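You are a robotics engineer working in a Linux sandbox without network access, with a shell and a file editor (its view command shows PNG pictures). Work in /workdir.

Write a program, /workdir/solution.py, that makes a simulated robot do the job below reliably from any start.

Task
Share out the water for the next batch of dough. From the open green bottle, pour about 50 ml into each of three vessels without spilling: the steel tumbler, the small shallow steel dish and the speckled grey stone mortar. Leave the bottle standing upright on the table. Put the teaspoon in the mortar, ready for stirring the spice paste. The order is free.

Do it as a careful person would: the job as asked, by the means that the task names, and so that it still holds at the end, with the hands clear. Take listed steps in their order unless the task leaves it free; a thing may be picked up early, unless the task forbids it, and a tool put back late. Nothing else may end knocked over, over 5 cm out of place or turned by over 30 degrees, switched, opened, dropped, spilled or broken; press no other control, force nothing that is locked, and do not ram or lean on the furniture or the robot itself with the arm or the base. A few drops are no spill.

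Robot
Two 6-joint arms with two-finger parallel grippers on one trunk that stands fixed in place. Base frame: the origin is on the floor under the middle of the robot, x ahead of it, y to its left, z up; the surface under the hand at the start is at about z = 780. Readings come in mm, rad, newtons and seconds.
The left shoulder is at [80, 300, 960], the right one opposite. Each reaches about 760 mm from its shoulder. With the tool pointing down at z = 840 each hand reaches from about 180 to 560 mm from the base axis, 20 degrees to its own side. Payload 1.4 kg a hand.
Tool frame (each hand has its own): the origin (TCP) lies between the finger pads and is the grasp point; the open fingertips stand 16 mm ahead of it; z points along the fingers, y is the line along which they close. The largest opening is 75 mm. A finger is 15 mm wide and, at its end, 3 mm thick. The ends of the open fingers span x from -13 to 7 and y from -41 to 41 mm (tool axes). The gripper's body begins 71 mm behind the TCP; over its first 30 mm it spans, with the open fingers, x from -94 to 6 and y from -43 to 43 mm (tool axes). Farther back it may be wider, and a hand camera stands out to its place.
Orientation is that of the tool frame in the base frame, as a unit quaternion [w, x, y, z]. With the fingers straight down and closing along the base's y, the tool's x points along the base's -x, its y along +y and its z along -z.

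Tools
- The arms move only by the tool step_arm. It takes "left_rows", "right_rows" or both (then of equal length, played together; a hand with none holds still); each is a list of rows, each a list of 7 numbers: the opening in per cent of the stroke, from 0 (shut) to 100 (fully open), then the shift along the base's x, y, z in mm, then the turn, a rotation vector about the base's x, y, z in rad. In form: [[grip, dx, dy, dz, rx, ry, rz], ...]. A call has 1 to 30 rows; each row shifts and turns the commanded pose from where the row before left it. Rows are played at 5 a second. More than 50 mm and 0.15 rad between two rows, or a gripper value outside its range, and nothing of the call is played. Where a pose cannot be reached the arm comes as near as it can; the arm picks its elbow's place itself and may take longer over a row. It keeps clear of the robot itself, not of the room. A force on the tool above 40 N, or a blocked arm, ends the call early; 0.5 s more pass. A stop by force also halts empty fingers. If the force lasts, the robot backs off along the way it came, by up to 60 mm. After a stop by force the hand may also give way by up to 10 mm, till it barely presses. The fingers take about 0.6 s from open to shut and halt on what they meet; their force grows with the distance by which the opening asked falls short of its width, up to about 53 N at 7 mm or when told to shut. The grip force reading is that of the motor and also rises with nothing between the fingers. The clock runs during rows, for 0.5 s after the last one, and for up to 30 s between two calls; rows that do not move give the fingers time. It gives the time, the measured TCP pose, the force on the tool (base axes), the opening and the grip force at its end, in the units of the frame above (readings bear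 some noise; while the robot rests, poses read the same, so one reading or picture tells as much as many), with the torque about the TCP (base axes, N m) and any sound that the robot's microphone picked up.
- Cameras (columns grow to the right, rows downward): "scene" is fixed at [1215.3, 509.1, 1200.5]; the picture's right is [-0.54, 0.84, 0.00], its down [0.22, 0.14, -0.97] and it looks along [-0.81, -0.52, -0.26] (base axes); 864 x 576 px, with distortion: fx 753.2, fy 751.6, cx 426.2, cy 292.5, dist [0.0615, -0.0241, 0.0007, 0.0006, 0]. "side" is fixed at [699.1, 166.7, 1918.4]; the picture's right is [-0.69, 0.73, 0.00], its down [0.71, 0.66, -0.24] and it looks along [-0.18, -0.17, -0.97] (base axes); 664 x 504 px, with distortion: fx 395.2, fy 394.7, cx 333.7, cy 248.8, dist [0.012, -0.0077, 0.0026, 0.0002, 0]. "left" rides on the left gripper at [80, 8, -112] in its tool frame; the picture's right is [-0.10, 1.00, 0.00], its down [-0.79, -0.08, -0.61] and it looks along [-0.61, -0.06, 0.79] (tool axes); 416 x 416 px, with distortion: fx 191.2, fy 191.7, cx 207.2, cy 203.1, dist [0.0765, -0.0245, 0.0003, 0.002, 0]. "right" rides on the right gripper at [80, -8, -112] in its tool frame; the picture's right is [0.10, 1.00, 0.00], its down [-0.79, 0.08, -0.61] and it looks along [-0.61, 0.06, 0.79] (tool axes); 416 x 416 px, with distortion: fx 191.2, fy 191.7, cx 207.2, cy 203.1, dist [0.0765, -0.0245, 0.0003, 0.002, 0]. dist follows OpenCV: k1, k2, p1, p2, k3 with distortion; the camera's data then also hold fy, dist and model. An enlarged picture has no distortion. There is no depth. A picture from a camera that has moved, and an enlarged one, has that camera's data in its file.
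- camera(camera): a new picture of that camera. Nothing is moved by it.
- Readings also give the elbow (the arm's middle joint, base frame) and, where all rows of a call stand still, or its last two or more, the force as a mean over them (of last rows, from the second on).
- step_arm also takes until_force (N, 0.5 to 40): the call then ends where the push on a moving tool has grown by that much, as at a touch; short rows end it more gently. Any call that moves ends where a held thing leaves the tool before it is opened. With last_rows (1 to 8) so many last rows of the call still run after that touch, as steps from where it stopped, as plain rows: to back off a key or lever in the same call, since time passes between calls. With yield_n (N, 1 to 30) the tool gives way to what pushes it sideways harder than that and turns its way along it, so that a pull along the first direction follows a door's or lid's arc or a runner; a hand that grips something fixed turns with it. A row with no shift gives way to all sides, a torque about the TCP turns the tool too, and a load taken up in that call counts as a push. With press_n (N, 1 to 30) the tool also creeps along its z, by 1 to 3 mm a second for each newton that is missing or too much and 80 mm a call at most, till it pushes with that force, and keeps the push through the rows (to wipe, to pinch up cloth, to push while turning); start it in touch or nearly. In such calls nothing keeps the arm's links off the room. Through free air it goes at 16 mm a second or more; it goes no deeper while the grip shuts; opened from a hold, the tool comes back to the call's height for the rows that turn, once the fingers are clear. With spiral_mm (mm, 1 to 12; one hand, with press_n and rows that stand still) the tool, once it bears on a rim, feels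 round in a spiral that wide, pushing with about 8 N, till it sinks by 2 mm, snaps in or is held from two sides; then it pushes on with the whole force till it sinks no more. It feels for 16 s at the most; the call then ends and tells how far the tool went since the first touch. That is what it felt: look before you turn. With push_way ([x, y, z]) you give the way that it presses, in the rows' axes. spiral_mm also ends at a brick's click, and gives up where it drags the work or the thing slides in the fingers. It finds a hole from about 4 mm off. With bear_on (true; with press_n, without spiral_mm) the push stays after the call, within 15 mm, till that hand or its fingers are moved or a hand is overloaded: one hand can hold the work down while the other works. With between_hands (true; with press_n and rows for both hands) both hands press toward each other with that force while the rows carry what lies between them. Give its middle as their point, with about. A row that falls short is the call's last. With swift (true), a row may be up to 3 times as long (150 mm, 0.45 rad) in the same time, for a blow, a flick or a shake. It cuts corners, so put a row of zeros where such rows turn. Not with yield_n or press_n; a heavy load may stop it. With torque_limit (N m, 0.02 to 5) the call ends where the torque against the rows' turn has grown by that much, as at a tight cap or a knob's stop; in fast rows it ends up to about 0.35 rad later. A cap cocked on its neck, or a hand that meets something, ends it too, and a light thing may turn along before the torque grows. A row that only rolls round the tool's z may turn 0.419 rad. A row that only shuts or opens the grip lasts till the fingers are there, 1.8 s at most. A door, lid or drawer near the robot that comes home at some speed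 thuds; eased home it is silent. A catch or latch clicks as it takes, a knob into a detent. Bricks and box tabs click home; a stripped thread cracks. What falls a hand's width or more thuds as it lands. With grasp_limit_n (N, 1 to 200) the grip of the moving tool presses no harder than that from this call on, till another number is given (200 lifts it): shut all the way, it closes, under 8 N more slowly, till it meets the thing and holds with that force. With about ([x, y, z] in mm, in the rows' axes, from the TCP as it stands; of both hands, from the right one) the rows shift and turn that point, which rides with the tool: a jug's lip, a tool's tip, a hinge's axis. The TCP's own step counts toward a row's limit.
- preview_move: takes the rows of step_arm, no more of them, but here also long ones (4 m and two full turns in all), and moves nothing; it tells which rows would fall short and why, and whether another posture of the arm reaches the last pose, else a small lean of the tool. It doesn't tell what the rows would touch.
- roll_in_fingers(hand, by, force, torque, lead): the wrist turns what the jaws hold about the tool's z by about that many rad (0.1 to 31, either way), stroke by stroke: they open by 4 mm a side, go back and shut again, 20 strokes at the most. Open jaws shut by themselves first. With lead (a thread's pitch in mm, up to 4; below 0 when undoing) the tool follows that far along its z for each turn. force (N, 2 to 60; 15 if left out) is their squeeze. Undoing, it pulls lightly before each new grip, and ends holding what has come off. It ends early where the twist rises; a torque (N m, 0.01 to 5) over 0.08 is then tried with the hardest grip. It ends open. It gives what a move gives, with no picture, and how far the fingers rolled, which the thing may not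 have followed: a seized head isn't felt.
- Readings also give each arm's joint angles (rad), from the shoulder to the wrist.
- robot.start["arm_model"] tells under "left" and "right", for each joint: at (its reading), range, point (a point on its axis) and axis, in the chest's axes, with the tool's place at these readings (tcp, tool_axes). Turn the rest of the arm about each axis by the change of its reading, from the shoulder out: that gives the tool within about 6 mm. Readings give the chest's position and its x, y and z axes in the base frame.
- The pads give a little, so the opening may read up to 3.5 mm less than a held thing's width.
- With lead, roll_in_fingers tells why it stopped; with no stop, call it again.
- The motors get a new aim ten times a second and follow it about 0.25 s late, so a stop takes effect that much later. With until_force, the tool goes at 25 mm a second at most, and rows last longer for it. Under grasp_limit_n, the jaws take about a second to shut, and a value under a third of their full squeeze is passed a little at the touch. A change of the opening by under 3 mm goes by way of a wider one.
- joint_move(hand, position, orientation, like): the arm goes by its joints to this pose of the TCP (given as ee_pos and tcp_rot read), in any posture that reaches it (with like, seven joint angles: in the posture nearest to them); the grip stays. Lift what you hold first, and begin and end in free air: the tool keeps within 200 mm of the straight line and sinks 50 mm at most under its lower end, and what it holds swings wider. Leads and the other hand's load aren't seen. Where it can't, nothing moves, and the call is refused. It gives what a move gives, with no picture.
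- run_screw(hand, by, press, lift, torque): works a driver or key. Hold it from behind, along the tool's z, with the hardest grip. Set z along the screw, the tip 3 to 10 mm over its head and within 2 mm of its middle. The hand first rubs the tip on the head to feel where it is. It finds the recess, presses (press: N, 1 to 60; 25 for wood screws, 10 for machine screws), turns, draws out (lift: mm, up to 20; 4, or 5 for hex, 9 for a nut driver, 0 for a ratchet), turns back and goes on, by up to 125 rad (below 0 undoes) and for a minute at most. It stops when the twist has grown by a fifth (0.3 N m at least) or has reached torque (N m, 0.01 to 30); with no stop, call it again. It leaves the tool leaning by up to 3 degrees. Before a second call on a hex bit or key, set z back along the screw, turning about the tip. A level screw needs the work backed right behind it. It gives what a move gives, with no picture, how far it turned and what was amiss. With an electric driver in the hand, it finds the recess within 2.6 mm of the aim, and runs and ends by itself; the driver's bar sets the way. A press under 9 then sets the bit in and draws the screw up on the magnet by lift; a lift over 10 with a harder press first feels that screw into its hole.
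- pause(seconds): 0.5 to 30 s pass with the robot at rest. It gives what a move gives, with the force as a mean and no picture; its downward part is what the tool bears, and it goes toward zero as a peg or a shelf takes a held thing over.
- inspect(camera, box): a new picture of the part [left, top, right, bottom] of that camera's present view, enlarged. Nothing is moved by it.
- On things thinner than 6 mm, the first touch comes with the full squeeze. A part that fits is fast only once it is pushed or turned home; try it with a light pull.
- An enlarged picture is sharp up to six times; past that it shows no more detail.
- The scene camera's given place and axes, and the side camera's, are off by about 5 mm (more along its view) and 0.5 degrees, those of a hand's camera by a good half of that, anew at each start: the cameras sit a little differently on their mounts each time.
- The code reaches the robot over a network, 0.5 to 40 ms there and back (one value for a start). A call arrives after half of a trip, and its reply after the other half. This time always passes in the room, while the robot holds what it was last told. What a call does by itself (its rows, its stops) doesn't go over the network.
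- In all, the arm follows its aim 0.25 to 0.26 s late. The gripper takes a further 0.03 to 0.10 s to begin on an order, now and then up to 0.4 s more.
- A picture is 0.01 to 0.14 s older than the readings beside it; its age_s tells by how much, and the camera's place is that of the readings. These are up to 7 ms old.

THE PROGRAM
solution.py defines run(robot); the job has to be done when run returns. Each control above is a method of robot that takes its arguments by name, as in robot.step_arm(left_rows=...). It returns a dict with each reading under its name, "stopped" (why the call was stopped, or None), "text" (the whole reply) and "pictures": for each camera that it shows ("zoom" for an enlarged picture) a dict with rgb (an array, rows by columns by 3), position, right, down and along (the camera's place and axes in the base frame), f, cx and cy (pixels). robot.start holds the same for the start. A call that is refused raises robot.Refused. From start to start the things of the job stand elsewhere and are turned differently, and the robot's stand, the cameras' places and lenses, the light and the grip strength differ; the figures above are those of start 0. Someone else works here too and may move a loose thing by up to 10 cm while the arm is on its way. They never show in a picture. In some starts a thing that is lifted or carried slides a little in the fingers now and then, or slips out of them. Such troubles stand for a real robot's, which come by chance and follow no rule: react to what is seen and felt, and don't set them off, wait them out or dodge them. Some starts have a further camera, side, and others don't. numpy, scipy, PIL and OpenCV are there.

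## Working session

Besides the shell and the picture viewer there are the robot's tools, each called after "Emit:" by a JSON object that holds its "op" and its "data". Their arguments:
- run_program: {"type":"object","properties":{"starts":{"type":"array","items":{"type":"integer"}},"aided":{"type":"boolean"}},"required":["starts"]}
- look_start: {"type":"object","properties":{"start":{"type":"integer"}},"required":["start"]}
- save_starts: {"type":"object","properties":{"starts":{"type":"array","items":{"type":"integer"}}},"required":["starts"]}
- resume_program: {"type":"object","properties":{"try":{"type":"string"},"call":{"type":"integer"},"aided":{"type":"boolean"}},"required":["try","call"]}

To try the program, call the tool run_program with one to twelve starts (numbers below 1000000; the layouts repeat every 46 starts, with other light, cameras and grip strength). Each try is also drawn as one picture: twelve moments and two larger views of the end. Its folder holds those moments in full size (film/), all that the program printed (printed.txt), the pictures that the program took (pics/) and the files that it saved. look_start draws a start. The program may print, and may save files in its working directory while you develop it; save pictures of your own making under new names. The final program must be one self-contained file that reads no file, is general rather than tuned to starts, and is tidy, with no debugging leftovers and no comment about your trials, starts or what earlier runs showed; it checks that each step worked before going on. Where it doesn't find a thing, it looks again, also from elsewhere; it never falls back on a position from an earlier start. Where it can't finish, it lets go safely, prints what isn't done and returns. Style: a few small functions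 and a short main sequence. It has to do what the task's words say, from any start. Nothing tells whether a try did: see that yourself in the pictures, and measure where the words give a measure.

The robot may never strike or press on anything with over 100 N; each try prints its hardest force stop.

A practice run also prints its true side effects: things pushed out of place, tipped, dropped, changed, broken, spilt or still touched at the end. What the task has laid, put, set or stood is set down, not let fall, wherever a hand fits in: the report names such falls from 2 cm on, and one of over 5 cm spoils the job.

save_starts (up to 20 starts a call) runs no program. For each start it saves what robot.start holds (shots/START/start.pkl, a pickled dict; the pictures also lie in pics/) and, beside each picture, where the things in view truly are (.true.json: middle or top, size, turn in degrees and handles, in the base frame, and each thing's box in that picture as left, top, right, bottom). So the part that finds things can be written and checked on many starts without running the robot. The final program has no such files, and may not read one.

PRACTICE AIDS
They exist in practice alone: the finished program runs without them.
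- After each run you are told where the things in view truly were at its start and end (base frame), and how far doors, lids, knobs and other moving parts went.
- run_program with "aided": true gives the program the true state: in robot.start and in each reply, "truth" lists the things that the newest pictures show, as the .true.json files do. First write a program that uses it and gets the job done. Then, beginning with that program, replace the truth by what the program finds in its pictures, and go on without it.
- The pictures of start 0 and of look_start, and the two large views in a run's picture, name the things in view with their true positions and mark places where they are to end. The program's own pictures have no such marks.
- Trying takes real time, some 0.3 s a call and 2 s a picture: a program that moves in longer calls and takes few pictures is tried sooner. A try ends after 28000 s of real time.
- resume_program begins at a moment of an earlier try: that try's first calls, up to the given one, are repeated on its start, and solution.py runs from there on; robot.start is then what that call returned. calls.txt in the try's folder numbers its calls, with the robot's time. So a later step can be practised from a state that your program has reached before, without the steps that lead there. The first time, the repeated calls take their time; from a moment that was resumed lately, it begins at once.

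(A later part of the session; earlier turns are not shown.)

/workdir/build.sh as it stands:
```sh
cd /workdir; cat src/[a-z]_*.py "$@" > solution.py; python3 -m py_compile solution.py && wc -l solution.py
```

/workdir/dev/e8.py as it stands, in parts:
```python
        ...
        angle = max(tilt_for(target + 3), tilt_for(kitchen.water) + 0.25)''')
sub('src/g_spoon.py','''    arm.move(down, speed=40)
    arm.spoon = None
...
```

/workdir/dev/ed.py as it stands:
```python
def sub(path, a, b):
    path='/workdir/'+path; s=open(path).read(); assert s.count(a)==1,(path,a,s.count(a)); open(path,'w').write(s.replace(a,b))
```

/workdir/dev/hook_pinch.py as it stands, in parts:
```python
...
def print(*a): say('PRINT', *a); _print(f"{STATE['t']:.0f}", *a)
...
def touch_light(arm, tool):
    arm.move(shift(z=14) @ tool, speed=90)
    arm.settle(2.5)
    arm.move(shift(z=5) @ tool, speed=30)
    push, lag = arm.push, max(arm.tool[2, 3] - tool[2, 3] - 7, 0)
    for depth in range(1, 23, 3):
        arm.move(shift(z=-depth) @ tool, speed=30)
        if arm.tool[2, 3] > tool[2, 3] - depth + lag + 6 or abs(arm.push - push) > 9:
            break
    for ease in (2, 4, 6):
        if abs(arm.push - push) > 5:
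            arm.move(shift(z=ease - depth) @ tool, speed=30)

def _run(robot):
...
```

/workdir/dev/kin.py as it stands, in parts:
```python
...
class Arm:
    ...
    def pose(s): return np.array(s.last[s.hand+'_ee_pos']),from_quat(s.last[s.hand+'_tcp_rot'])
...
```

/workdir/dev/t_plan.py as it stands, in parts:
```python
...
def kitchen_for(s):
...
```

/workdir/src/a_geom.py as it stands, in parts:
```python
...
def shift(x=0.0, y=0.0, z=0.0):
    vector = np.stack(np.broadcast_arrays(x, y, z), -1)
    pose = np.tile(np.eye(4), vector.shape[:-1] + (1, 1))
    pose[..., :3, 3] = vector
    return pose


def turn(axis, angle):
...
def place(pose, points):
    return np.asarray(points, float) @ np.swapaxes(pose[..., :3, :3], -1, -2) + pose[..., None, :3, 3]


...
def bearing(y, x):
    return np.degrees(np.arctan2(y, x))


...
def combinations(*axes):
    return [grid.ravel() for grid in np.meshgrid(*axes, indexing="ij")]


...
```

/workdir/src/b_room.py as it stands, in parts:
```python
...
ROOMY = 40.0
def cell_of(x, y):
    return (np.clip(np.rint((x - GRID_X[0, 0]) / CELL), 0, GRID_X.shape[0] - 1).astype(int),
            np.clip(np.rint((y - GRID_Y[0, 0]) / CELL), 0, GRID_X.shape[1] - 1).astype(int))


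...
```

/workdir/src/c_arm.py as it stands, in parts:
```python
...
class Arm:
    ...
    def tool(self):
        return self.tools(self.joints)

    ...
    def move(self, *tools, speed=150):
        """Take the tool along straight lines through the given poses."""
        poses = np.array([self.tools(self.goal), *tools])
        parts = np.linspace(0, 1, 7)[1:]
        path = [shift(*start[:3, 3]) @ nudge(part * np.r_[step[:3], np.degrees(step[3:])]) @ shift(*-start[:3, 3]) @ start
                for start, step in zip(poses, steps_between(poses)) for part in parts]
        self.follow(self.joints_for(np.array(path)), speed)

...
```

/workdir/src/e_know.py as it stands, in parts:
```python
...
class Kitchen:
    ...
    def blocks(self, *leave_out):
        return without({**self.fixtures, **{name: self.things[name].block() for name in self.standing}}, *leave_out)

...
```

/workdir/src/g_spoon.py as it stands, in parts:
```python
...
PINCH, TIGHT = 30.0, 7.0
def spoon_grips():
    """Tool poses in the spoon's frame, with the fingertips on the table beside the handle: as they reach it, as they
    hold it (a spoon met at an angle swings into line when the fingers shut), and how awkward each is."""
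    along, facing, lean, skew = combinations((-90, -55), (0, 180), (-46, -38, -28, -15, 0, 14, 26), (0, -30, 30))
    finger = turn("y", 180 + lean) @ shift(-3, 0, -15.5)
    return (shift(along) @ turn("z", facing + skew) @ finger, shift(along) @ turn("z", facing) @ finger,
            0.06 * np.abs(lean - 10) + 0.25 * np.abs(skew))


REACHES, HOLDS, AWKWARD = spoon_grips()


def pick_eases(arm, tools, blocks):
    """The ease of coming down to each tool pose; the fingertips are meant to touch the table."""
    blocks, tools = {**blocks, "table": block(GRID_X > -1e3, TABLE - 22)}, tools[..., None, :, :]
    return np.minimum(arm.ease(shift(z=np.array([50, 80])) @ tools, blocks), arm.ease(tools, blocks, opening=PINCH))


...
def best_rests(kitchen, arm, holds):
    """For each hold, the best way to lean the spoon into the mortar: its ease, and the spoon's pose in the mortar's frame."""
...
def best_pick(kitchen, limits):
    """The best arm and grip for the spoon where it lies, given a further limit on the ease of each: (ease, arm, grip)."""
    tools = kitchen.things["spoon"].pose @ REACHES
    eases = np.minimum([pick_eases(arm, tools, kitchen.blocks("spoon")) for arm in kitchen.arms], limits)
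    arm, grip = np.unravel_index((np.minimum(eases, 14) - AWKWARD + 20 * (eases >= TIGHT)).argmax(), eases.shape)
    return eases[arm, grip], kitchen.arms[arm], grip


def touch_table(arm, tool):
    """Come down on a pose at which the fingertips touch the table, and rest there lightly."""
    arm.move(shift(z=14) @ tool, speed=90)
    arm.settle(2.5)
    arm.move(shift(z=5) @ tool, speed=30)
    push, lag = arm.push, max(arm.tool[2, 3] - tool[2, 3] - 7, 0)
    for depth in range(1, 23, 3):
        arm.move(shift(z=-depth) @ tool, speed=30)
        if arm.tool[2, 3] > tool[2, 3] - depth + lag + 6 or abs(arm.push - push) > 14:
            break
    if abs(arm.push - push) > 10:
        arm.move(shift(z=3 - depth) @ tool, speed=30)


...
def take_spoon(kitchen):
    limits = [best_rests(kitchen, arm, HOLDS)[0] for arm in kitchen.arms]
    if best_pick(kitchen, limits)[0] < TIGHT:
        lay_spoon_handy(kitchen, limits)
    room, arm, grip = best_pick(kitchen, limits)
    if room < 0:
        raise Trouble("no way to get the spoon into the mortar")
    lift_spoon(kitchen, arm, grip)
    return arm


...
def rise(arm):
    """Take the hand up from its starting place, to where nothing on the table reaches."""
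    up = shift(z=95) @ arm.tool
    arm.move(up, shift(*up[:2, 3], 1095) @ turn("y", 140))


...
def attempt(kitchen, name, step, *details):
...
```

```bash
cd /workdir; grep -v "  z \|settle" runs/035_start13/log.txt | cut -c1-230 | sed -n 1,75p
```

```text
38 survey mortar [ 523.9 -441.5  823.8] tilt 0.0 votes 2.14 true [530.0, -442.0, 825.0] yaw -27.0 tilt 0 z [780.0, 870.0]
38 survey dish [511.5  67.4 795. ] tilt 0.0 votes 4.40 true [514.0, 67.0, 795.0] yaw 79.0 tilt 0 z [780.0, 811.0]
38 survey tumbler [498.9 -55.6 827. ] tilt 0.0 votes 2.21 true [502.0, -56.0, 828.0] yaw 142.0 tilt 0 z [780.0, 875.0]
38 survey bottle [ 326.8 -143.7  906.8] tilt 0.0 votes 4.13 true [331.0, -145.0, 907.0] yaw -158.0 tilt 0 z [780.0, 1034.0]
38    chest [-8.   3.6 -0.2  0.3 -0.8  0. ]
38    scene [-0.9 -0.7 -5.3  0.3 -0.1 -0.3]
38    left seat [-0.   0.5  0.2  0.  -0.   0. ]
38    left joints [ 0.   0.1 -0.1 -1.2  1.2  1.7]
38    left camera [ 0.4  0.2 -0.3 -0.2 -0.2 -0.2]
38    right seat [-0.  -0.4 -0.3  0.  -0.  -0. ]
38    right joints [-0.   0.3  0.1 -0.7  0.3  2.6]
38    right camera [-0.3  0.7  1.1 -0.3  0.2  0.2]
52   look_down [ 340. -350.  780.] 160 votes before None
55   look_down [ 303.4 -254.3  787.8] 70 votes before 1.1462461278176168
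55 seek spoon [ 300.8 -257.   787. ] tilt 0.0 yaw 34 votes 2.63 true [308.0, -258.0, 787.0] yaw 33.0 tilt 0 z [780.0, 794.0]
64 examine 2.8 spoon [ 302.1 -254.6  787. ] tilt 0.0 yaw 34 votes 1.47 true [308.0, -258.0, 787.0] yaw 33.0 tilt 0 z [780.0, 794.0] off [-0.   0.3  0.1 -0.8  0.2  2.5]
65 examine 0.9 spoon [ 301.1 -254.8  787. ] tilt 0.0 yaw 34 votes 1.38 true [308.0, -258.0, 787.0] yaw 33.0 tilt 0 z [780.0, 794.0] off [-0.   0.3  0.2 -0.7  0.3  2.4]
68   jaws r 40.0 29.6 [ 265.  -278.7  852. ] err(tool) [-1.   0.6 -1.1] [ 0.2 -0.  -0.2] bias [0. 0. 0. 0. 0. 0.] call 36
76   jaws r 0 7.5 [ 264.7 -279.3  795.4] err(tool) [-1.2 -0.1 -3.5] [ 0.1 -0.1  0. ] bias [-0.1  0.3  0.3 -0.3 -0.1 -0.1] call 44
78   lifted to [ 352.  -368.8  877.6] 7.5
78 lift_spoon right 9
91   jaws r 40.0 30.3 [ 313.1 -333.7  796.5] err(tool) [-0.1 -2.7 -0.9] [ 0.6  0.1 -0.1] bias [0. 0. 0. 0. 0. 0.] call 58
94   jaws r 100 74.4 [ 305.9 -332.8  874. ] err(tool) [-0.8  0.6  2.1] [-0.2 -0.2  0.1] bias [0. 0. 0. 0. 0. 0.] call 60
94 laid
100 examine 5.6 spoon [ 310.5 -289.7  787. ] tilt 0.0 yaw 92 votes 1.65 true [316.0, -293.0, 787.0] yaw 92.0 tilt 5 z [779.0, 795.0] off [ 0.   0.3  0.1 -0.7  0.2  2.4]
104   jaws r 40 29.6 [ 311.  -334.9  852.3] err(tool) [-1.2  2.1 -1.7] [-0.4 -0.5 -0.2] bias [0. 0. 0. 0. 0. 0.] call 64
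111   jaws r 0 0.1 [ 312.3 -336.   794.6] err(tool) [-0.  -1.5 -6.1] [ 0.5  0.  -0.2] bias [-0.   0.4  0.2 -0.2 -0.   0.1] call 71
112 RESULT -90 30 A 8N:0>0
113   jaws r 40 30.1 [ 308.9 -334.7  819. ] err(tool) [ 2.9 -2.   5.7] [ 0.8  0.7 -0.2] bias [-0.   0.4  0.2 -0.2 -0.   0.1] call 73
116   jaws r 100 74.8 [ 306.9 -333.8  869.8] err(tool) [ 1.7 -1.1  4.3] [ 0.7  0.7 -0.1] bias [-0.   0.4  0.2 -0.2 -0.   0.1] call 75
116 PRINT the spoon is not where it was
120   jaws r 100 74.8 [ 313.6 -335.5  851.3] err(tool) [-0.3 -0.  -0.8] [ 0.2 -0.1  0. ] bias [-0.   0.4  0.2 -0.2 -0.   0.1] call 80
123   jaws r 100 74.8 [ 312.8 -335.1  974.3] err(tool) [ 0.6 -0.6  7. ] [ 0.9  0.8 -0. ] bias [-0.   0.4  0.2 -0.2 -0.   0.1] call 82
124   look_down [ 309.  -242.7  780. ] 160 votes before 0.11660329768725719
132   look_down [382.4  20.8 787.8] 70 votes before 0.2413792114489196
141   look_down [ 340. -350.  780.] 160 votes before 0.5050236940343942
152   look_down [ 340. -120.  780.] 160 votes before 0.0
163   look_down [390.5  19.8 787.8] 70 votes before 0.2612319112318396
166   look_down [340. 120. 780.] 160 votes before 0.5206202945446229
168   look_down [390.5  19.8 787.8] 70 votes before 0.26067981093359616
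172   look_down [340. 350. 780.] 160 votes before 0.5422741063393681
176   look_down [390.5  19.8 787.8] 70 votes before 0.24904320771264837
185   look_down [ 580. -350.  780.] 160 votes before 0.5073787571790729
194   look_down [390.1  18.5 787.8] 70 votes before 0.2438030696283841
202   look_down [ 580. -120.  780.] 160 votes before 0.52218186469651
210   look_down [390.5  19.8 787.8] 70 votes before 0.2528904080283716
214   look_down [580. 120. 780.] 160 votes before 0.5183519298795768
216   look_down [388.7  20.2 787.8] 70 votes before 0.2676259566369319
220   look_down [580. 350. 780.] 160 votes before 0.5251680063544326
223   look_down [813.6 389.3 787.8] 70 votes before 0.0664967356315127
223 seek None
231 PRINT the right arm was stopped (stopped in row 29 (right hand): the arm was blocked (forearm on something outside); the commanded pose is now the measured one)
233   jaws r 100 74.8 [487.7 -47.6 824.3] err(tool) [ 0.3  1.4 -0.8] [-0.3  0.3  0.3] bias [-0.   0.4  0.2 -0.2 -0.   0.1] call 144
236   jaws r 100 74.8 [503.6 -22.8 812.3] err(tool) [ 64.3  53.1 102. ] [-4.7  0.7  2.9] bias [-0.   0.4  0.2 -0.2 -0.   0.1] call 146
244   look_down [823.8 496.  780. ] 160 votes before 0.3208250364707915
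253   look_down [830.  398.6 787.8] 70 votes before 0.20496859630962105
261   look_down [ 340. -350.  780.] 160 votes before 0.37808328166560745
264   look_down [ 340. -120.  780.] 160 votes before 0.044617483165210484
270   look_down [340. 120. 780.] 160 votes before 0.048304310598825444
273   look_down [554.1 170.2 787.8] 70 votes before 0.061040150854437834
277   look_down [340. 350. 780.] 160 votes before 0.11090842025969572
280   look_down [555.  166.2 787.8] 70 votes before 0.061478407778724764
286   look_down [ 580. -350.  780.] 160 votes before 0.0939965548473428
288   look_down [ 580. -120.  780.] 160 votes before 0.049902411377660404
296   look_down [580. 120. 780.] 160 votes before 0.052726545751693644
298   look_down [555.  166.2 787.8] 70 votes before 0.06808653998063903
301   look_down [580. 350. 780.] 160 votes before 0.13766227817133386
304   look_down [813.2 391.3 787.8] 70 votes before 0.08093067459482996
304 seek None
311 PRINT the spoon is not where it was
314   jaws r 100 74.7 [ 191.6 -128.2 1308.3] err(tool) [ 456.6  321.5 -241.2] [ 37.7  95.9 -67.1] bias [-2.  3. -3.  6. -4. -4.] call 207
316   jaws r 100 74.7 [ 191.6 -128.2 1308.3] err(tool) [ 456.6  321.5 -241.2] [ 37.7  95.9 -67.1] bias [-2.  3. -3.  6. -4. -4.] call 208
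316 PRINT dling of the above exception, another exception occurred:

Traceback (most recent call last):
```

View /workdir/runs/035_start13/film.png

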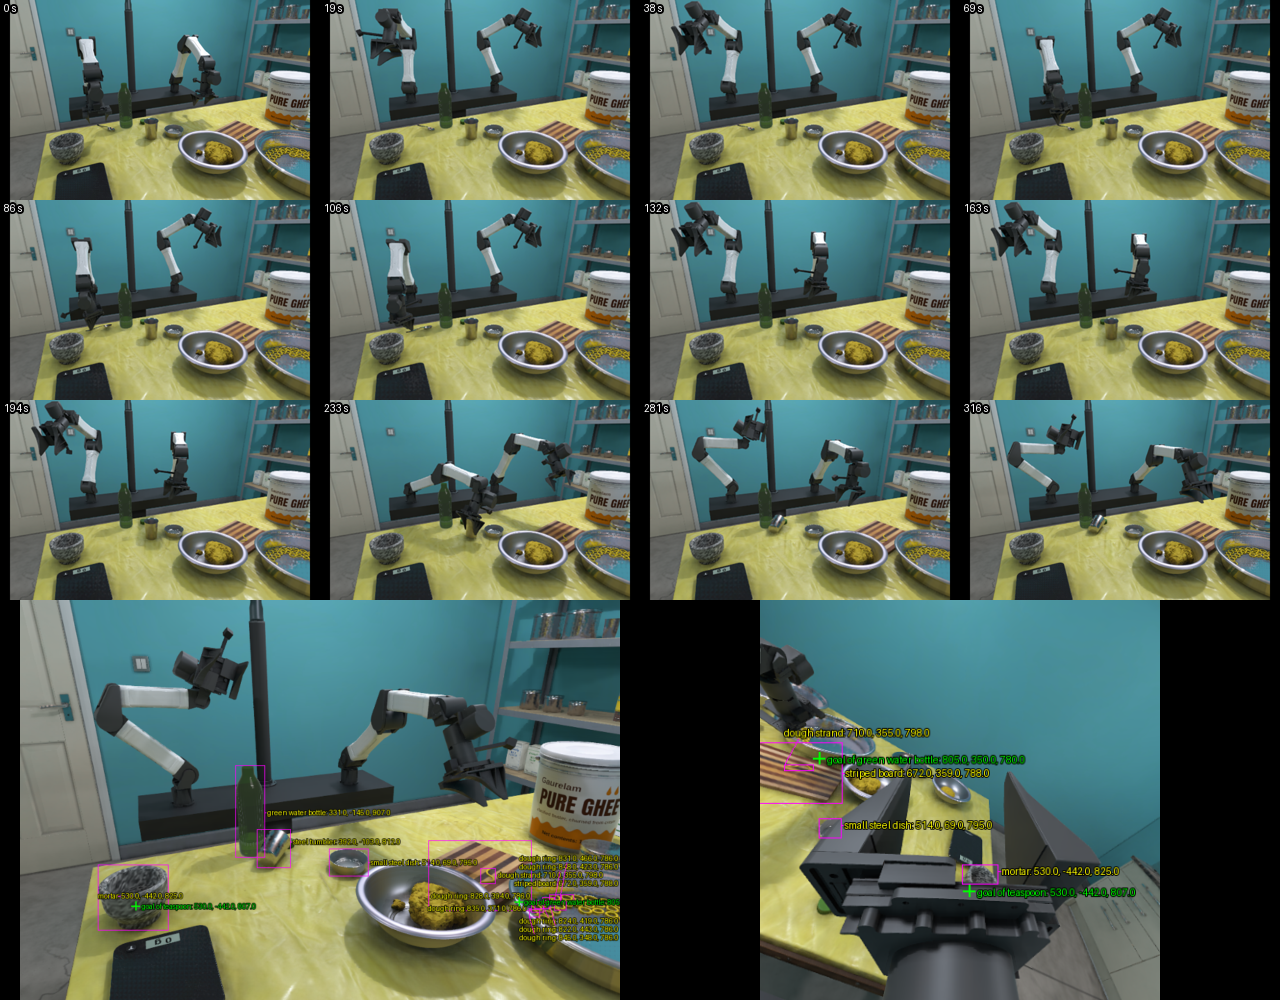

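```bash
cd /workdir; python3 - <<'EOF'
import sys; sys.path.insert(0,'dev')
from ed import sub
f='src/g_spoon.py'
sub(f,'''    hold it (a spoon met at an angle swings into line when the fingers shut), and how awkward each is."""
    along, facing, lean, skew = combinations((-90, -55), (0, 180), (-46, -38, -28, -15, 0, 14, 26), (0, -30, 30))''',
'''    hold it, and how awkward each is. A spoon met at an angle jumps into line as the fingers shut: a last resort."""
    along, facing, lean, skew = combinations((-90, -55), (0, 180), (-46, -38, -30, -22, -15, -8, 0, 14, 26), (0, -30, 30))''')
sub(f,"0.06 * np.abs(lean - 10) + 0.25 * np.abs(skew))","0.06 * np.abs(lean - 10) + np.abs(skew))")
sub(f,"""    arm, grip = np.unravel_index((np.minimum(eases, 14) - AWKWARD + 20 * (eases >= TIGHT)).argmax(), eases.shape)
""","""    merit = np.minimum(eases, 14) - AWKWARD + 15 * (eases >= TIGHT) + 60 * (eases >= 3)
    arm, grip = np.unravel_index(merit.argmax(), eases.shape)
""")
sub(f,"""        if arm.tool[2, 3] > tool[2, 3] - depth + lag + 6 or abs(arm.push - push) > 14:
            break
    if abs(arm.push - push) > 10:
        arm.move(shift(z=3 - depth) @ tool, speed=30)
""","""        if arm.tool[2, 3] > tool[2, 3] - depth + lag + 6 or abs(arm.push - push) > 9:
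            break
    for back in (2, 4, 6):
        if abs(arm.push - push) > 6:
            arm.move(shift(z=back - depth) @ tool, speed=30)
""")
sub(f,"limits = [best_rests(kitchen, arm, HOLDS)[0] for arm in kitchen.arms]","limits = [np.where(AWKWARD < 10, best_rests(kitchen, arm, HOLDS)[0], -ROOMY) for arm in kitchen.arms]")
EOF
cd dev; cat > t_skew.py <<'EOF'
from t_plan import *
import t_plan, lib
along, facing, lean, skew = combinations((-90, -55), (0, 180), (-46, -38, -30, -22, -15, -8, 0, 14, 26), (0, -30, 30))
out=[]
def d(a,g): return f"{a.name[0]} a{along[g]} f{facing[g]} l{lean[g]} s{skew[g]}"
def lift(k,a,g): out.append(d(a,g)+f" pick {pick_eases(a,k.things['spoon'].pose@REACHES[g:g+1],k.blocks('spoon'))[0]:.0f} rest {best_rests(k,a,HOLDS[g:g+1])[0][0]:.0f}")
def lay(k,a,p): k.things['spoon'].pose=p; m=place(p,[(-47,0,0)])[0]; out.append(f"LAY {m[:2].round()} yaw {bearing(p[1,0],p[0,0]):.0f} inland {k.inland[cell_of(*m[:2])]:.0f}")
lib.lift_spoon,lib.lay_spoon=lift,lay
for s in range(36):
    k=kitchen_for(s); k.standing.discard('bottle'); p=k.things['spoon'].pose; out.clear(); t0=time.time()
    try: take_spoon(k)
    except Trouble as t: out.append(str(t))
    if len(out)>1 or 'pick 2' not in out[0] and 'pick 19' not in out[0] or 'f0' in out[0]: print(s,place(p,[(-47,0,0)])[0][:2].round(),f"yaw {bearing(p[1,0],p[0,0]):.0f} |",' | '.join(out),f'{time.time()-t0:.0f}s')
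EOF
python3 t_skew.py
```

```text
1 [ 299. -289.] yaw -145 | r a-55 f180 l-8 s0 pick 10 rest 8 2s
2 [ 677. -366.] yaw -135 | r a-55 f180 l-46 s-30 pick 16 rest -2 | LAY [308.  80.] yaw -100 inland 105 | r a-90 f180 l-8 s0 pick 22 rest 15 2s
3 [ 317. -316.] yaw 148 | r a-55 f180 l-22 s0 pick 21 rest -1 | LAY [ 416. -280.] yaw -180 inland 148 | r a-90 f180 l0 s0 pick 22 rest 21 2s
5 [ 309. -146.] yaw 14 | r a-90 f0 l-15 s0 pick 20 rest 8 1s
7 [ 247. -353.] yaw -82 | r a-55 f0 l14 s0 pick 9 rest -3 | LAY [ 344. -388.] yaw -60 inland 124 | r a-90 f180 l26 s0 pick 19 rest 23 2s
9 [ 390. -304.] yaw 124 | r a-55 f0 l14 s0 pick 18 rest -2 | LAY [ 416. -280.] yaw -20 inland 148 | r a-90 f0 l-22 s0 pick 22 rest 18 2s
12 [ 272. -314.] yaw 46 | r a-90 f0 l-22 s0 pick 10 rest 14 1s
13 [ 308. -258.] yaw 33 | r a-90 f0 l14 s0 pick 20 rest -0 | LAY [ 416. -244.] yaw -100 inland 148 | r a-90 f180 l0 s0 pick 21 rest 22 2s
18 [ 283. -236.] yaw -2 | r a-90 f0 l14 s0 pick 20 rest -0 | LAY [ 308. -244.] yaw -100 inland 88 | r a-90 f180 l14 s0 pick 20 rest 22 2s
19 [ 272. -109.] yaw -87 | r a-90 f180 l0 s0 pick 18 rest 21 2s
24 [ 318. -372.] yaw 46 | r a-90 f180 l14 s0 pick 15 rest 22 1s
25 [ 288. -156.] yaw -117 | r a-90 f180 l0 s0 pick 18 rest 22 2s
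28 [ 311. -330.] yaw -15 | r a-90 f0 l14 s0 pick 17 rest -1 | LAY [ 380. -316.] yaw -80 inland 136 | r a-90 f180 l14 s0 pick 20 rest 22 2s
33 [ 337. -265.] yaw 1 | r a-90 f0 l-15 s0 pick 20 rest 8 2s
```

```bash
cd /workdir; sed -i 's/(-46, -38, -30, -22, -15, -8, 0, 14, 26)/(-46, -38, -30, -23, -18, -13, -7, 0, 14, 26)/' src/g_spoon.py dev/t_skew.py; cd dev; cat >> t_skew.py <<'EOF'
k=kitchen_for(13); k.standing.discard('bottle'); k.things['mortar'].pose=shift(437,-454,780); k.things['spoon'].pose=shift(309,-316,780)@turn('z',27)@shift(47); out.clear(); take_spoon(k); print(out)
EOF
python3 t_skew.py
```

```text
1 [ 299. -289.] yaw -145 | r a-55 f180 l-13 s0 pick 14 rest 0 | LAY [ 416. -352.] yaw 120 inland 148 | r a-90 f180 l14 s0 pick 20 rest 18 3s
2 [ 677. -366.] yaw -135 | r a-55 f180 l-46 s-30 pick 16 rest -2 | LAY [308.  80.] yaw -80 inland 105 | r a-90 f180 l-7 s0 pick 22 rest 15 1s
3 [ 317. -316.] yaw 148 | r a-55 f180 l-18 s0 pick 16 rest -0 | LAY [ 416. -280.] yaw -180 inland 148 | r a-90 f180 l0 s0 pick 22 rest 21 2s
5 [ 309. -146.] yaw 14 | r a-90 f0 l-18 s0 pick 14 rest 13 2s
7 [ 247. -353.] yaw -82 | r a-55 f0 l14 s0 pick 9 rest -3 | LAY [ 344. -388.] yaw -60 inland 124 | r a-90 f180 l26 s0 pick 19 rest 23 3s
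9 [ 390. -304.] yaw 124 | r a-55 f0 l14 s0 pick 18 rest -2 | LAY [ 416. -280.] yaw -20 inland 148 | r a-90 f0 l-23 s0 pick 22 rest 18 2s
12 [ 272. -314.] yaw 46 | r a-90 f0 l-18 s0 pick 14 rest 13 2s
13 [ 308. -258.] yaw 33 | r a-90 f0 l-18 s0 pick 14 rest 13 1s
18 [ 283. -236.] yaw -2 | r a-90 f0 l-18 s0 pick 13 rest 13 2s
19 [ 272. -109.] yaw -87 | r a-90 f180 l0 s0 pick 18 rest 21 2s
24 [ 318. -372.] yaw 46 | r a-90 f180 l14 s0 pick 15 rest 22 2s
25 [ 288. -156.] yaw -117 | r a-90 f180 l0 s0 pick 18 rest 22 2s
28 [ 311. -330.] yaw -15 | r a-90 f0 l-18 s0 pick 14 rest 13 2s
33 [ 337. -265.] yaw 1 | r a-90 f0 l-18 s0 pick 14 rest 13 1s
['r a-90 f0 l-18 s0 pick 14 rest 13']
```

```bash
cd /workdir; python3 - <<'EOF'
import sys; sys.path.insert(0,'dev')
from ed import sub
f='src/g_spoon.py'
sub(f,"REACHES, HOLDS, AWKWARD = spoon_grips()\n","REACHES, HOLDS, AWKWARD = spoon_grips()\nSQUARE = (REACHES == HOLDS).all((1, 2))\n")
sub(f,"np.where(AWKWARD < 10,","np.where(SQUARE,")
EOF
cp dev/hook.py dev/hook_spoon.py; cat >> dev/hook_spoon.py <<'EOF'

def _run(robot):
    kitchen = Kitchen(robot)
    for arm in kitchen.arms:
        rise(arm)
    attempt(kitchen, "look round", find_things)
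    attempt(kitchen, "spoon", put_spoon)
    attempt(kitchen, "clear hands", clear_hands)
EOF
sh build.sh dev/hook.py
```

```text
1640 solution.py
```

Emit:
{"op": "run_program", "data": {"starts": [40,41,37,1,3,7,9,12,18,28], "aided": true}}

```text
start 40: the program ran to its end; ended at 595 s after 515 calls; force stops 0; side effects: none; picture: runs/036_start40/film.png
truly, at the start (base frame, mm): green water bottle middle [433.0, -67.0, 907.0], turned -8.0 degrees; steel tumbler middle [584.0, -177.0, 828.0], turned -151.0 degrees; small steel dish middle [451.0, 129.0, 795.0], turned 11.0 degrees; mortar middle [437.0, -454.0, 825.0], turned -172.0 degrees; work table top [805.0, 350.0, 780.0], turned -90.0 degrees; teaspoon middle [309.0, -316.0, 787.0], turned 27.0 degrees; bottle cap middle [330.0, -40.0, 789.0], turned -90.0 degrees; striped board middle [672.0, 359.0, 788.0], turned -73.0 degrees; kitchen scale tare button middle [654.0, -455.0, 799.0], slid to -0.0 (shut 0.0, open 2.0); hanging ring middle [622.0, 513.0, 785.0], turned to -0.4 degrees (shut -1.0, open 100.0); dough strand middle [710.0, 355.0, 798.0]; kitchen scale middle [740.0, -400.0, 789.0], turned -90.0 degrees; dough scrap middle [726.0, 84.0, 794.0]; dough lump middle [780.0, 138.0, 812.0]; steel mixing bowl middle [785.0, 98.0, 821.0], turned -90.0 degrees; dough ring middle [828.0, 394.0, 786.0]
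truly, at the end (base frame, mm): green water bottle middle [541.0, 16.0, 907.0], turned -48.0 degrees; steel tumbler middle [584.0, -177.0, 828.0], turned -151.0 degrees; small steel dish middle [451.0, 129.0, 795.0], turned 11.0 degrees; mortar middle [437.0, -454.0, 825.0], turned -172.0 degrees; work table top [805.0, 350.0, 780.0], turned -90.0 degrees; teaspoon middle [461.0, -426.0, 857.0], turned -133.0 degrees
truly, parts that move: kitchen scale tare button slides from 0 (shut) to 2 (open) mm: -0 at the start, -0 to -0 on the way, -0 at the end; hanging ring turns from -1 (shut) to 100 (open) degrees: -0.4 at the start, -0.4 to -0.4 on the way, -0.4 at the end
187 mortar: 53 ml poured
368 tumbler: 49 ml poured
523 dish: 48 ml poured
595 real 2451 p c Lr 182 m 166 m 140 m 128 t 94 tx Lr t 86 t 85 t 80 d 51 d 34 d 31 Lr p c Sr in=True

start 41: the program ran to its end; ended at 467 s after 395 calls; force stops 0; side effects: none; picture: runs/036_start41/film.png
truly, at the start (base frame, mm): green water bottle middle [360.0, -76.0, 907.0], turned -154.0 degrees; steel tumbler middle [638.0, -135.0, 828.0], turned 30.0 degrees; small steel dish middle [513.0, 49.0, 795.0], turned 73.0 degrees; mortar middle [458.0, -417.0, 825.0], turned 28.0 degrees; work table top [755.0, 400.0, 780.0], turned -90.0 degrees; teaspoon middle [294.0, -261.0, 787.0], turned 54.0 degrees; kitchen scale tare button middle [604.0, -405.0, 799.0], slid to -0.0 (shut 0.0, open 2.0); striped board middle [622.0, 409.0, 788.0], turned -73.0 degrees; dough strand middle [660.0, 405.0, 798.0]; kitchen scale middle [690.0, -350.0, 789.0], turned -90.0 degrees; bottle cap middle [280.0, 10.0, 789.0], turned -90.0 degrees; hanging ring middle [572.0, 563.0, 785.0], turned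 to -0.4 degrees (shut -1.0, open 100.0); dough scrap middle [676.0, 134.0, 794.0]; dough lump middle [730.0, 188.0, 812.0]; steel mixing bowl middle [735.0, 148.0, 821.0], turned -90.0 degrees; dough ring middle [778.0, 444.0, 786.0]
truly, at the end (base frame, mm): green water bottle middle [393.0, 159.0, 907.0], turned -172.0 degrees; steel tumbler middle [638.0, -135.0, 828.0], turned 30.0 degrees; small steel dish middle [513.0, 49.0, 795.0], turned 73.0 degrees; mortar middle [458.0, -417.0, 825.0], turned 28.0 degrees; work table top [755.0, 400.0, 780.0], turned -90.0 degrees; teaspoon middle [471.0, -389.0, 854.0], turned -121.0 degrees
truly, parts that move: kitchen scale tare button slides from 0 (shut) to 2 (open) mm: -0 at the start, -0 to -0 on the way, -0 at the end; hanging ring turns from -1 (shut) to 100 (open) degrees: -0.4 at the start, -0.4 to -0.4 on the way, -0.4 at the end
188 mortar: 50 ml poured
293 tumbler: 48 ml poured
378 dish: 48 ml poured
467 real 1896 p c Lr 182 m 160 m 140 m 132 t 98 t 84 Lr d 48 d 36 p c Sr c in=True

start 37: the program ran to its end; ended at 441 s after 355 calls; force stops 0; side effects: none; picture: runs/036_start37/film.png
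truly, at the start (base frame, mm): green water bottle middle [292.0, -155.0, 907.0], turned -172.0 degrees; steel tumbler middle [577.0, -87.0, 828.0], turned -56.0 degrees; small steel dish middle [435.0, -35.0, 795.0], turned -37.0 degrees; mortar middle [494.0, -276.0, 825.0], turned 8.0 degrees; work table top [805.0, 350.0, 780.0], turned -90.0 degrees; teaspoon middle [316.0, -401.0, 787.0], turned -24.0 degrees; bottle cap middle [330.0, -40.0, 789.0], turned -90.0 degrees; striped board middle [672.0, 359.0, 788.0], turned -73.0 degrees; kitchen scale tare button middle [654.0, -455.0, 799.0], slid to -0.0 (shut 0.0, open 2.0); dough strand middle [710.0, 355.0, 798.0]; kitchen scale middle [740.0, -400.0, 789.0], turned -90.0 degrees; dough scrap middle [726.0, 84.0, 794.0]; dough lump middle [780.0, 138.0, 812.0]; steel mixing bowl middle [785.0, 98.0, 821.0], turned -90.0 degrees
truly, at the end (base frame, mm): green water bottle middle [524.0, 96.0, 907.0], turned -125.0 degrees; steel tumbler middle [577.0, -87.0, 828.0], turned -56.0 degrees; small steel dish middle [435.0, -35.0, 795.0], turned -37.0 degrees; mortar middle [494.0, -276.0, 825.0], turned 8.0 degrees; work table top [805.0, 350.0, 780.0], turned -90.0 degrees; teaspoon middle [503.0, -311.0, 856.0], turned 106.0 degrees
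truly, parts that move: kitchen scale tare button slides from 0 (shut) to 2 (open) mm: -0 at the start, -0 to -0 on the way, -0 at the end
167 mortar: 52 ml poured
278 tumbler: 48 ml poured
352 dish: 48 ml poured
441 real 1785 p c Ll 181 m 148 m 128 t 100 t 80 Ll d 47 d 32 p c Sr in=True

start 1: the program ran to its end; ended at 609 s after 494 calls; force stops 0; side effects: none; picture: runs/036_start1/film.png
truly, at the start (base frame, mm): green water bottle middle [308.0, -183.0, 907.0], turned -7.0 degrees; steel tumbler middle [623.0, -182.0, 828.0], turned 138.0 degrees; small steel dish middle [476.0, -1.0, 795.0], turned 138.0 degrees; mortar middle [465.0, -240.0, 825.0], turned 112.0 degrees; work table top [805.0, 350.0, 780.0], turned -90.0 degrees; teaspoon middle [299.0, -289.0, 787.0], turned -145.0 degrees; bottle cap middle [330.0, -40.0, 789.0], turned -90.0 degrees; striped board middle [672.0, 359.0, 788.0], turned -73.0 degrees; hanging ring middle [622.0, 513.0, 785.0], turned to -0.4 degrees (shut -1.0, open 100.0); dough strand middle [710.0, 355.0, 798.0]; kitchen scale tare button middle [654.0, -455.0, 799.0], slid to -0.0 (shut 0.0, open 2.0); dough scrap middle [726.0, 84.0, 794.0]; dough lump middle [780.0, 138.0, 812.0]; steel mixing bowl middle [785.0, 98.0, 821.0], turned -90.0 degrees
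truly, at the end (base frame, mm): green water bottle middle [517.0, 151.0, 907.0], turned 53.0 degrees; steel tumbler middle [623.0, -182.0, 828.0], turned 138.0 degrees; small steel dish middle [476.0, -1.0, 795.0], turned 138.0 degrees; mortar middle [465.0, -240.0, 825.0], turned 112.0 degrees; work table top [805.0, 350.0, 780.0], turned -90.0 degrees; teaspoon middle [477.0, -205.0, 857.0], turned -104.0 degrees
truly, parts that move: hanging ring turns from -1 (shut) to 100 (open) degrees: -0.4 at the start, -0.4 to -0.4 on the way, -0.4 at the end; kitchen scale tare button slides from 0 (shut) to 2 (open) mm: -0 at the start, -0 to -0 on the way, -0 at the end
216 mortar: 48 ml poured
330 tumbler: 48 ml poured
453 dish: 48 ml poured
530 spoon: the spoon has been moved
609 real 2459 p c Ll 180 m 158 m 137 m 132 t 110 t 93 t 84 d 56 Ll d 36 p c Sr laid p c Sr c in=True

start 3: the program ran to its end; ended at 573 s after 464 calls; force stops 0; side effects: none; picture: runs/036_start3/film.png
truly, at the start (base frame, mm): green water bottle middle [438.0, -166.0, 907.0], turned -17.0 degrees; steel tumbler middle [610.0, -122.0, 828.0], turned 150.0 degrees; small steel dish middle [389.0, 73.0, 795.0], turned -71.0 degrees; mortar middle [402.0, -458.0, 825.0], turned 102.0 degrees; work table top [805.0, 350.0, 780.0], turned -90.0 degrees; teaspoon middle [317.0, -316.0, 787.0], turned 148.0 degrees; bottle cap middle [330.0, -40.0, 789.0], turned -90.0 degrees; striped board middle [672.0, 359.0, 788.0], turned -73.0 degrees; kitchen scale tare button middle [654.0, -455.0, 799.0], slid to -0.0 (shut 0.0, open 2.0); hanging ring middle [622.0, 513.0, 785.0], turned to -0.4 degrees (shut -1.0, open 100.0); dough strand middle [710.0, 355.0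, 798.0]; kitchen scale middle [740.0, -400.0, 789.0], turned -90.0 degrees; dough scrap middle [726.0, 84.0, 794.0]; dough lump middle [780.0, 138.0, 812.0]; steel mixing bowl middle [785.0, 98.0, 821.0], turned -90.0 degrees; dough ring middle [828.0, 394.0, 786.0]
truly, at the end (base frame, mm): green water bottle middle [519.0, -14.0, 907.0], turned 30.0 degrees; steel tumbler middle [610.0, -122.0, 828.0], turned 150.0 degrees; small steel dish middle [389.0, 73.0, 795.0], turned -71.0 degrees; mortar middle [402.0, -458.0, 825.0], turned 102.0 degrees; work table top [805.0, 350.0, 780.0], turned -90.0 degrees; teaspoon middle [438.0, -436.0, 860.0], turned -152.0 degrees; pail lid middle [600.0, 770.0, 1048.0], turned -90.0 degrees
truly, parts that move: kitchen scale tare button slides from 0 (shut) to 2 (open) mm: -0 at the start, -0 to -0 on the way, -0 at the end; hanging ring turns from -1 (shut) to 100 (open) degrees: -0.4 at the start, -0.4 to -0.4 on the way, -0.4 at the end
187 mortar: 50 ml poured
283 tumbler: 48 ml poured
446 dish: 58 ml poured
501 spoon: the right arm was stopped (stopped in row 8 (right hand): the held thing left the tool; the commanded pose is now the measured one)
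572 real 2286 p c Lr 184 m 166 m 146 m 134 t 103 t 91 t 86 d 63 Lr d 42 d 28 p c p c Sr in=True

start 7: the program ran to its end; ended at 518 s after 402 calls; force stops 0; side effects: none; picture: runs/036_start7/film.png
truly, at the start (base frame, mm): green water bottle middle [275.0, -125.0, 907.0], turned -16.0 degrees; steel tumbler middle [625.0, -171.0, 828.0], turned 151.0 degrees; small steel dish middle [431.0, -16.0, 795.0], turned -161.0 degrees; mortar middle [452.0, -289.0, 825.0], turned -145.0 degrees; work table top [755.0, 350.0, 780.0], turned -90.0 degrees; teaspoon middle [247.0, -353.0, 787.0], turned -82.0 degrees; striped board middle [622.0, 359.0, 788.0], turned -73.0 degrees; bottle cap middle [280.0, -40.0, 789.0], turned -90.0 degrees; dough strand middle [660.0, 355.0, 798.0]; hanging ring middle [572.0, 513.0, 785.0], turned to -0.4 degrees (shut -1.0, open 100.0); kitchen scale tare button middle [604.0, -455.0, 799.0], slid to -0.0 (shut 0.0, open 2.0); dough scrap middle [676.0, 84.0, 794.0]; dough lump middle [730.0, 138.0, 812.0]; steel mixing bowl middle [735.0, 98.0, 821.0], turned -90.0 degrees; dough ring middle [778.0, 394.0, 786.0]; dough ring middle [785.0, 371.0, 786.0]
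truly, at the end (base frame, mm): green water bottle middle [487.0, 128.0, 907.0], turned 87.0 degrees; steel tumbler middle [625.0, -171.0, 828.0], turned 151.0 degrees; small steel dish middle [431.0, -16.0, 795.0], turned -160.0 degrees; mortar middle [452.0, -289.0, 825.0], turned -145.0 degrees; work table top [755.0, 350.0, 780.0], turned -90.0 degrees; teaspoon middle [466.0, -258.0, 855.0], turned -121.0 degrees; pail lid middle [550.0, 770.0, 1048.0], turned -90.0 degrees
truly, parts that move: hanging ring turns from -1 (shut) to 100 (open) degrees: -0.4 at the start, -0.4 to -0.4 on the way, -0.4 at the end; kitchen scale tare button slides from 0 (shut) to 2 (open) mm: -0 at the start, -0 to -0 on the way, -0 at the end
220 mortar: 48 ml poured
357 tumbler: 47 ml poured
432 dish: 48 ml poured
518 real 1975 p c Ll 181 m 168 m 143 m 132 t 107 tx Ll t 86 d 54 d 38 p c Sr in=True

start 9: the program ran to its end; ended at 443 s after 365 calls; force stops 0; side effects: none; picture: runs/036_start9/film.png
truly, at the start (base frame, mm): green water bottle middle [344.0, -145.0, 907.0], turned -144.0 degrees; steel tumbler middle [675.0, -161.0, 828.0], turned -106.0 degrees; small steel dish middle [474.0, -1.0, 795.0], turned 66.0 degrees; mortar middle [444.0, -454.0, 825.0], turned 87.0 degrees; work table top [805.0, 350.0, 780.0], turned -90.0 degrees; teaspoon middle [390.0, -304.0, 787.0], turned 124.0 degrees; bottle cap middle [330.0, -40.0, 789.0], turned -90.0 degrees; striped board middle [672.0, 359.0, 788.0], turned -73.0 degrees; kitchen scale tare button middle [654.0, -455.0, 799.0], slid to -0.0 (shut 0.0, open 2.0); hanging ring middle [622.0, 513.0, 785.0], turned to -0.4 degrees (shut -1.0, open 100.0); dough strand middle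 [710.0, 355.0, 798.0]; kitchen scale middle [740.0, -400.0, 789.0], turned -90.0 degrees; dough scrap middle [726.0, 84.0, 794.0]; dough lump middle [780.0, 138.0, 812.0]; steel mixing bowl middle [785.0, 98.0, 821.0], turned -90.0 degrees
truly, at the end (base frame, mm): green water bottle middle [421.0, 159.0, 907.0], turned -160.0 degrees; steel tumbler middle [675.0, -161.0, 828.0], turned -106.0 degrees; small steel dish middle [474.0, -1.0, 795.0], turned 66.0 degrees; mortar middle [444.0, -454.0, 825.0], turned 87.0 degrees; work table top [805.0, 350.0, 780.0], turned -90.0 degrees; teaspoon middle [470.0, -426.0, 858.0], turned -135.0 degrees
truly, parts that move: kitchen scale tare button slides from 0 (shut) to 2 (open) mm: -0 at the start, -0 to -0 on the way, -0 at the end; hanging ring turns from -1 (shut) to 100 (open) degrees: -0.4 at the start, -0.4 to -0.4 on the way, -0.4 at the end
154 mortar: 52 ml poured
252 tumbler: 52 ml poured
325 dish: 46 ml poured
443 real 1714 p c Lr 184 m 144 m 133 t 108 t 92 t 82 d 50 d 35 p c Sr laid Sr in=True

start 12: the program ran to its end; ended at 544 s after 421 calls; force stops 0; side effects: none; picture: runs/036_start12/film.png
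truly, at the start (base frame, mm): green water bottle middle [432.0, -223.0, 907.0], turned -114.0 degrees; steel tumbler middle [457.0, -12.0, 828.0], turned 85.0 degrees; small steel dish middle [442.0, 121.0, 795.0], turned 59.0 degrees; mortar middle [432.0, -411.0, 825.0], turned 127.0 degrees; work table top [755.0, 400.0, 780.0], turned -90.0 degrees; teaspoon middle [272.0, -314.0, 787.0], turned 46.0 degrees; kitchen scale tare button middle [604.0, -405.0, 799.0], slid to -0.0 (shut 0.0, open 2.0); kitchen scale middle [690.0, -350.0, 789.0], turned -90.0 degrees; striped board middle [622.0, 409.0, 788.0], turned -73.0 degrees; dough strand middle [660.0, 405.0, 798.0]; bottle cap middle [280.0, 10.0, 789.0], turned -90.0 degrees; hanging ring middle [572.0, 563.0, 785.0], turned to -0.4 degrees (shut -1.0, open 100.0); dough scrap middle [676.0, 134.0, 794.0]; dough lump middle [730.0, 188.0, 812.0]; steel mixing bowl middle [735.0, 148.0, 821.0], turned -90.0 degrees; dough ring middle [785.0, 421.0, 786.0]
truly, at the end (base frame, mm): green water bottle middle [422.0, 278.0, 907.0], turned -34.0 degrees; steel tumbler middle [457.0, -12.0, 828.0], turned 85.0 degrees; small steel dish middle [442.0, 121.0, 795.0], turned 59.0 degrees; mortar middle [365.0, -388.0, 825.0], turned 125.0 degrees; work table top [755.0, 400.0, 780.0], turned -90.0 degrees; teaspoon middle [402.0, -375.0, 858.0], turned -165.0 degrees
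truly, parts that move: kitchen scale tare button slides from 0 (shut) to 2 (open) mm: -0 at the start, -0 to -0 on the way, -0 at the end; hanging ring turns from -1 (shut) to 100 (open) degrees: -0.4 at the start, -0.4 to -0.4 on the way, -0.4 at the end
220 mortar: 57 ml poured
337 tumbler: 48 ml poured
421 dish: 48 ml poured
544 real 2127 p c Ll 187 m 158 m 144 m 130 t 106 t 90 t 82 d 51 d 34 p c Sr laid Sr in=True

start 18: the program ran to its end; ended at 521 s after 422 calls; force stops 0; side effects: none; picture: runs/036_start18/film.png
truly, at the start (base frame, mm): green water bottle middle [286.0, -134.0, 907.0], turned -161.0 degrees; steel tumbler middle [527.0, 101.0, 828.0], turned -150.0 degrees; small steel dish middle [405.0, 45.0, 795.0], turned -78.0 degrees; mortar middle [468.0, -213.0, 825.0], turned 7.0 degrees; work table top [755.0, 500.0, 780.0], turned -90.0 degrees; teaspoon middle [283.0, -236.0, 787.0], turned -2.0 degrees; kitchen scale tare button middle [604.0, -305.0, 799.0], slid to -0.0 (shut 0.0, open 2.0); bottle cap middle [280.0, 110.0, 789.0], turned -90.0 degrees; dough scrap middle [676.0, 234.0, 794.0]; kitchen scale middle [690.0, -250.0, 789.0], turned -90.0 degrees; striped board middle [622.0, 509.0, 788.0], turned -73.0 degrees; dough lump middle [730.0, 288.0, 812.0]; dough strand middle [660.0, 505.0, 798.0]; steel mixing bowl middle [735.0, 248.0, 821.0], turned -90.0 degrees
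truly, at the end (base frame, mm): green water bottle middle [486.0, 245.0, 907.0], turned -77.0 degrees; steel tumbler middle [527.0, 101.0, 828.0], turned -150.0 degrees; small steel dish middle [405.0, 45.0, 795.0], turned -78.0 degrees; mortar middle [468.0, -213.0, 825.0], turned 7.0 degrees; work table top [755.0, 500.0, 780.0], turned -90.0 degrees; teaspoon middle [478.0, -178.0, 857.0], turned -103.0 degrees
truly, parts that move: kitchen scale tare button slides from 0 (shut) to 2 (open) mm: -0 at the start, -0 to -0 on the way, -0 at the end
210 mortar: 52 ml poured
313 tumbler: 46 ml poured
386 dish: 48 ml poured
445 spoon: the right arm was stopped (stopped in row 7 (right hand): the held thing left the tool; the commanded pose is now the measured one)
521 real 2213 p c Ll 184 m 158 m 142 m 132 t 110 t 91 t 85 d 54 d 38 p c p c Sr in=True

start 28: the program ran to its end; ended at 822 s after 690 calls; force stops 0; side effects: none; picture: runs/036_start28/film.png
truly, at the start (base frame, mm): green water bottle middle [279.0, -174.0, 907.0], turned 11.0 degrees; steel tumbler middle [507.0, -128.0, 828.0], turned 85.0 degrees; small steel dish middle [396.0, 82.0, 795.0], turned 162.0 degrees; mortar middle [397.0, -471.0, 825.0], turned 155.0 degrees; teaspoon middle [311.0, -330.0, 787.0], turned -15.0 degrees; bottle cap middle [330.0, -40.0, 789.0], turned -90.0 degrees; striped board middle [672.0, 359.0, 788.0], turned -73.0 degrees; kitchen scale tare button middle [654.0, -455.0, 799.0], slid to -0.0 (shut 0.0, open 2.0); hanging ring middle [622.0, 513.0, 785.0], turned to -0.4 degrees (shut -1.0, open 100.0); dough strand middle [710.0, 355.0, 798.0]; kitchen scale middle [740.0, -400.0, 789.0], turned -90.0 degrees; dough scrap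 middle [726.0, 84.0, 794.0]; dough lump middle [780.0, 138.0, 812.0]; steel mixing bowl middle [785.0, 98.0, 821.0], turned -90.0 degrees
truly, at the end (base frame, mm): green water bottle middle [570.0, 10.0, 907.0], turned 56.0 degrees; steel tumbler middle [507.0, -128.0, 828.0], turned 85.0 degrees; small steel dish middle [396.0, 82.0, 795.0], turned 162.0 degrees; mortar middle [411.0, -483.0, 825.0], turned 128.0 degrees; teaspoon middle [430.0, -451.0, 858.0], turned -138.0 degrees
truly, parts that move: kitchen scale tare button slides from 0 (shut) to 2 (open) mm: -0 at the start, -0 to -0 on the way, -0 at the end; hanging ring turns from -1 (shut) to 100 (open) degrees: -0.4 at the start, -0.4 to -0.4 on the way, -0.4 at the end
236 mortar: 50 ml poured
337 tumbler: 49 ml poured
497 dish: 46 ml poured
615 spoon: the spoon is not to be seen in the mortar
667 spoon: the spoon is not in the fingers
717 spoon: the spoon has shifted in the fingers
734 spoon: the spoon has shifted in the fingers
744 spoon: the right arm was stopped (stopped in row 16 (right hand): the held thing left the tool; the commanded pose is now the measured one)
822 real 2585 p c LrN Lr 182 m 146 m 132 Lr t 107 t 90 t 84 d 58 Lr d 39 d 37 p c Sr c c c in=False p c p c Sr p c Sr c in=True
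```

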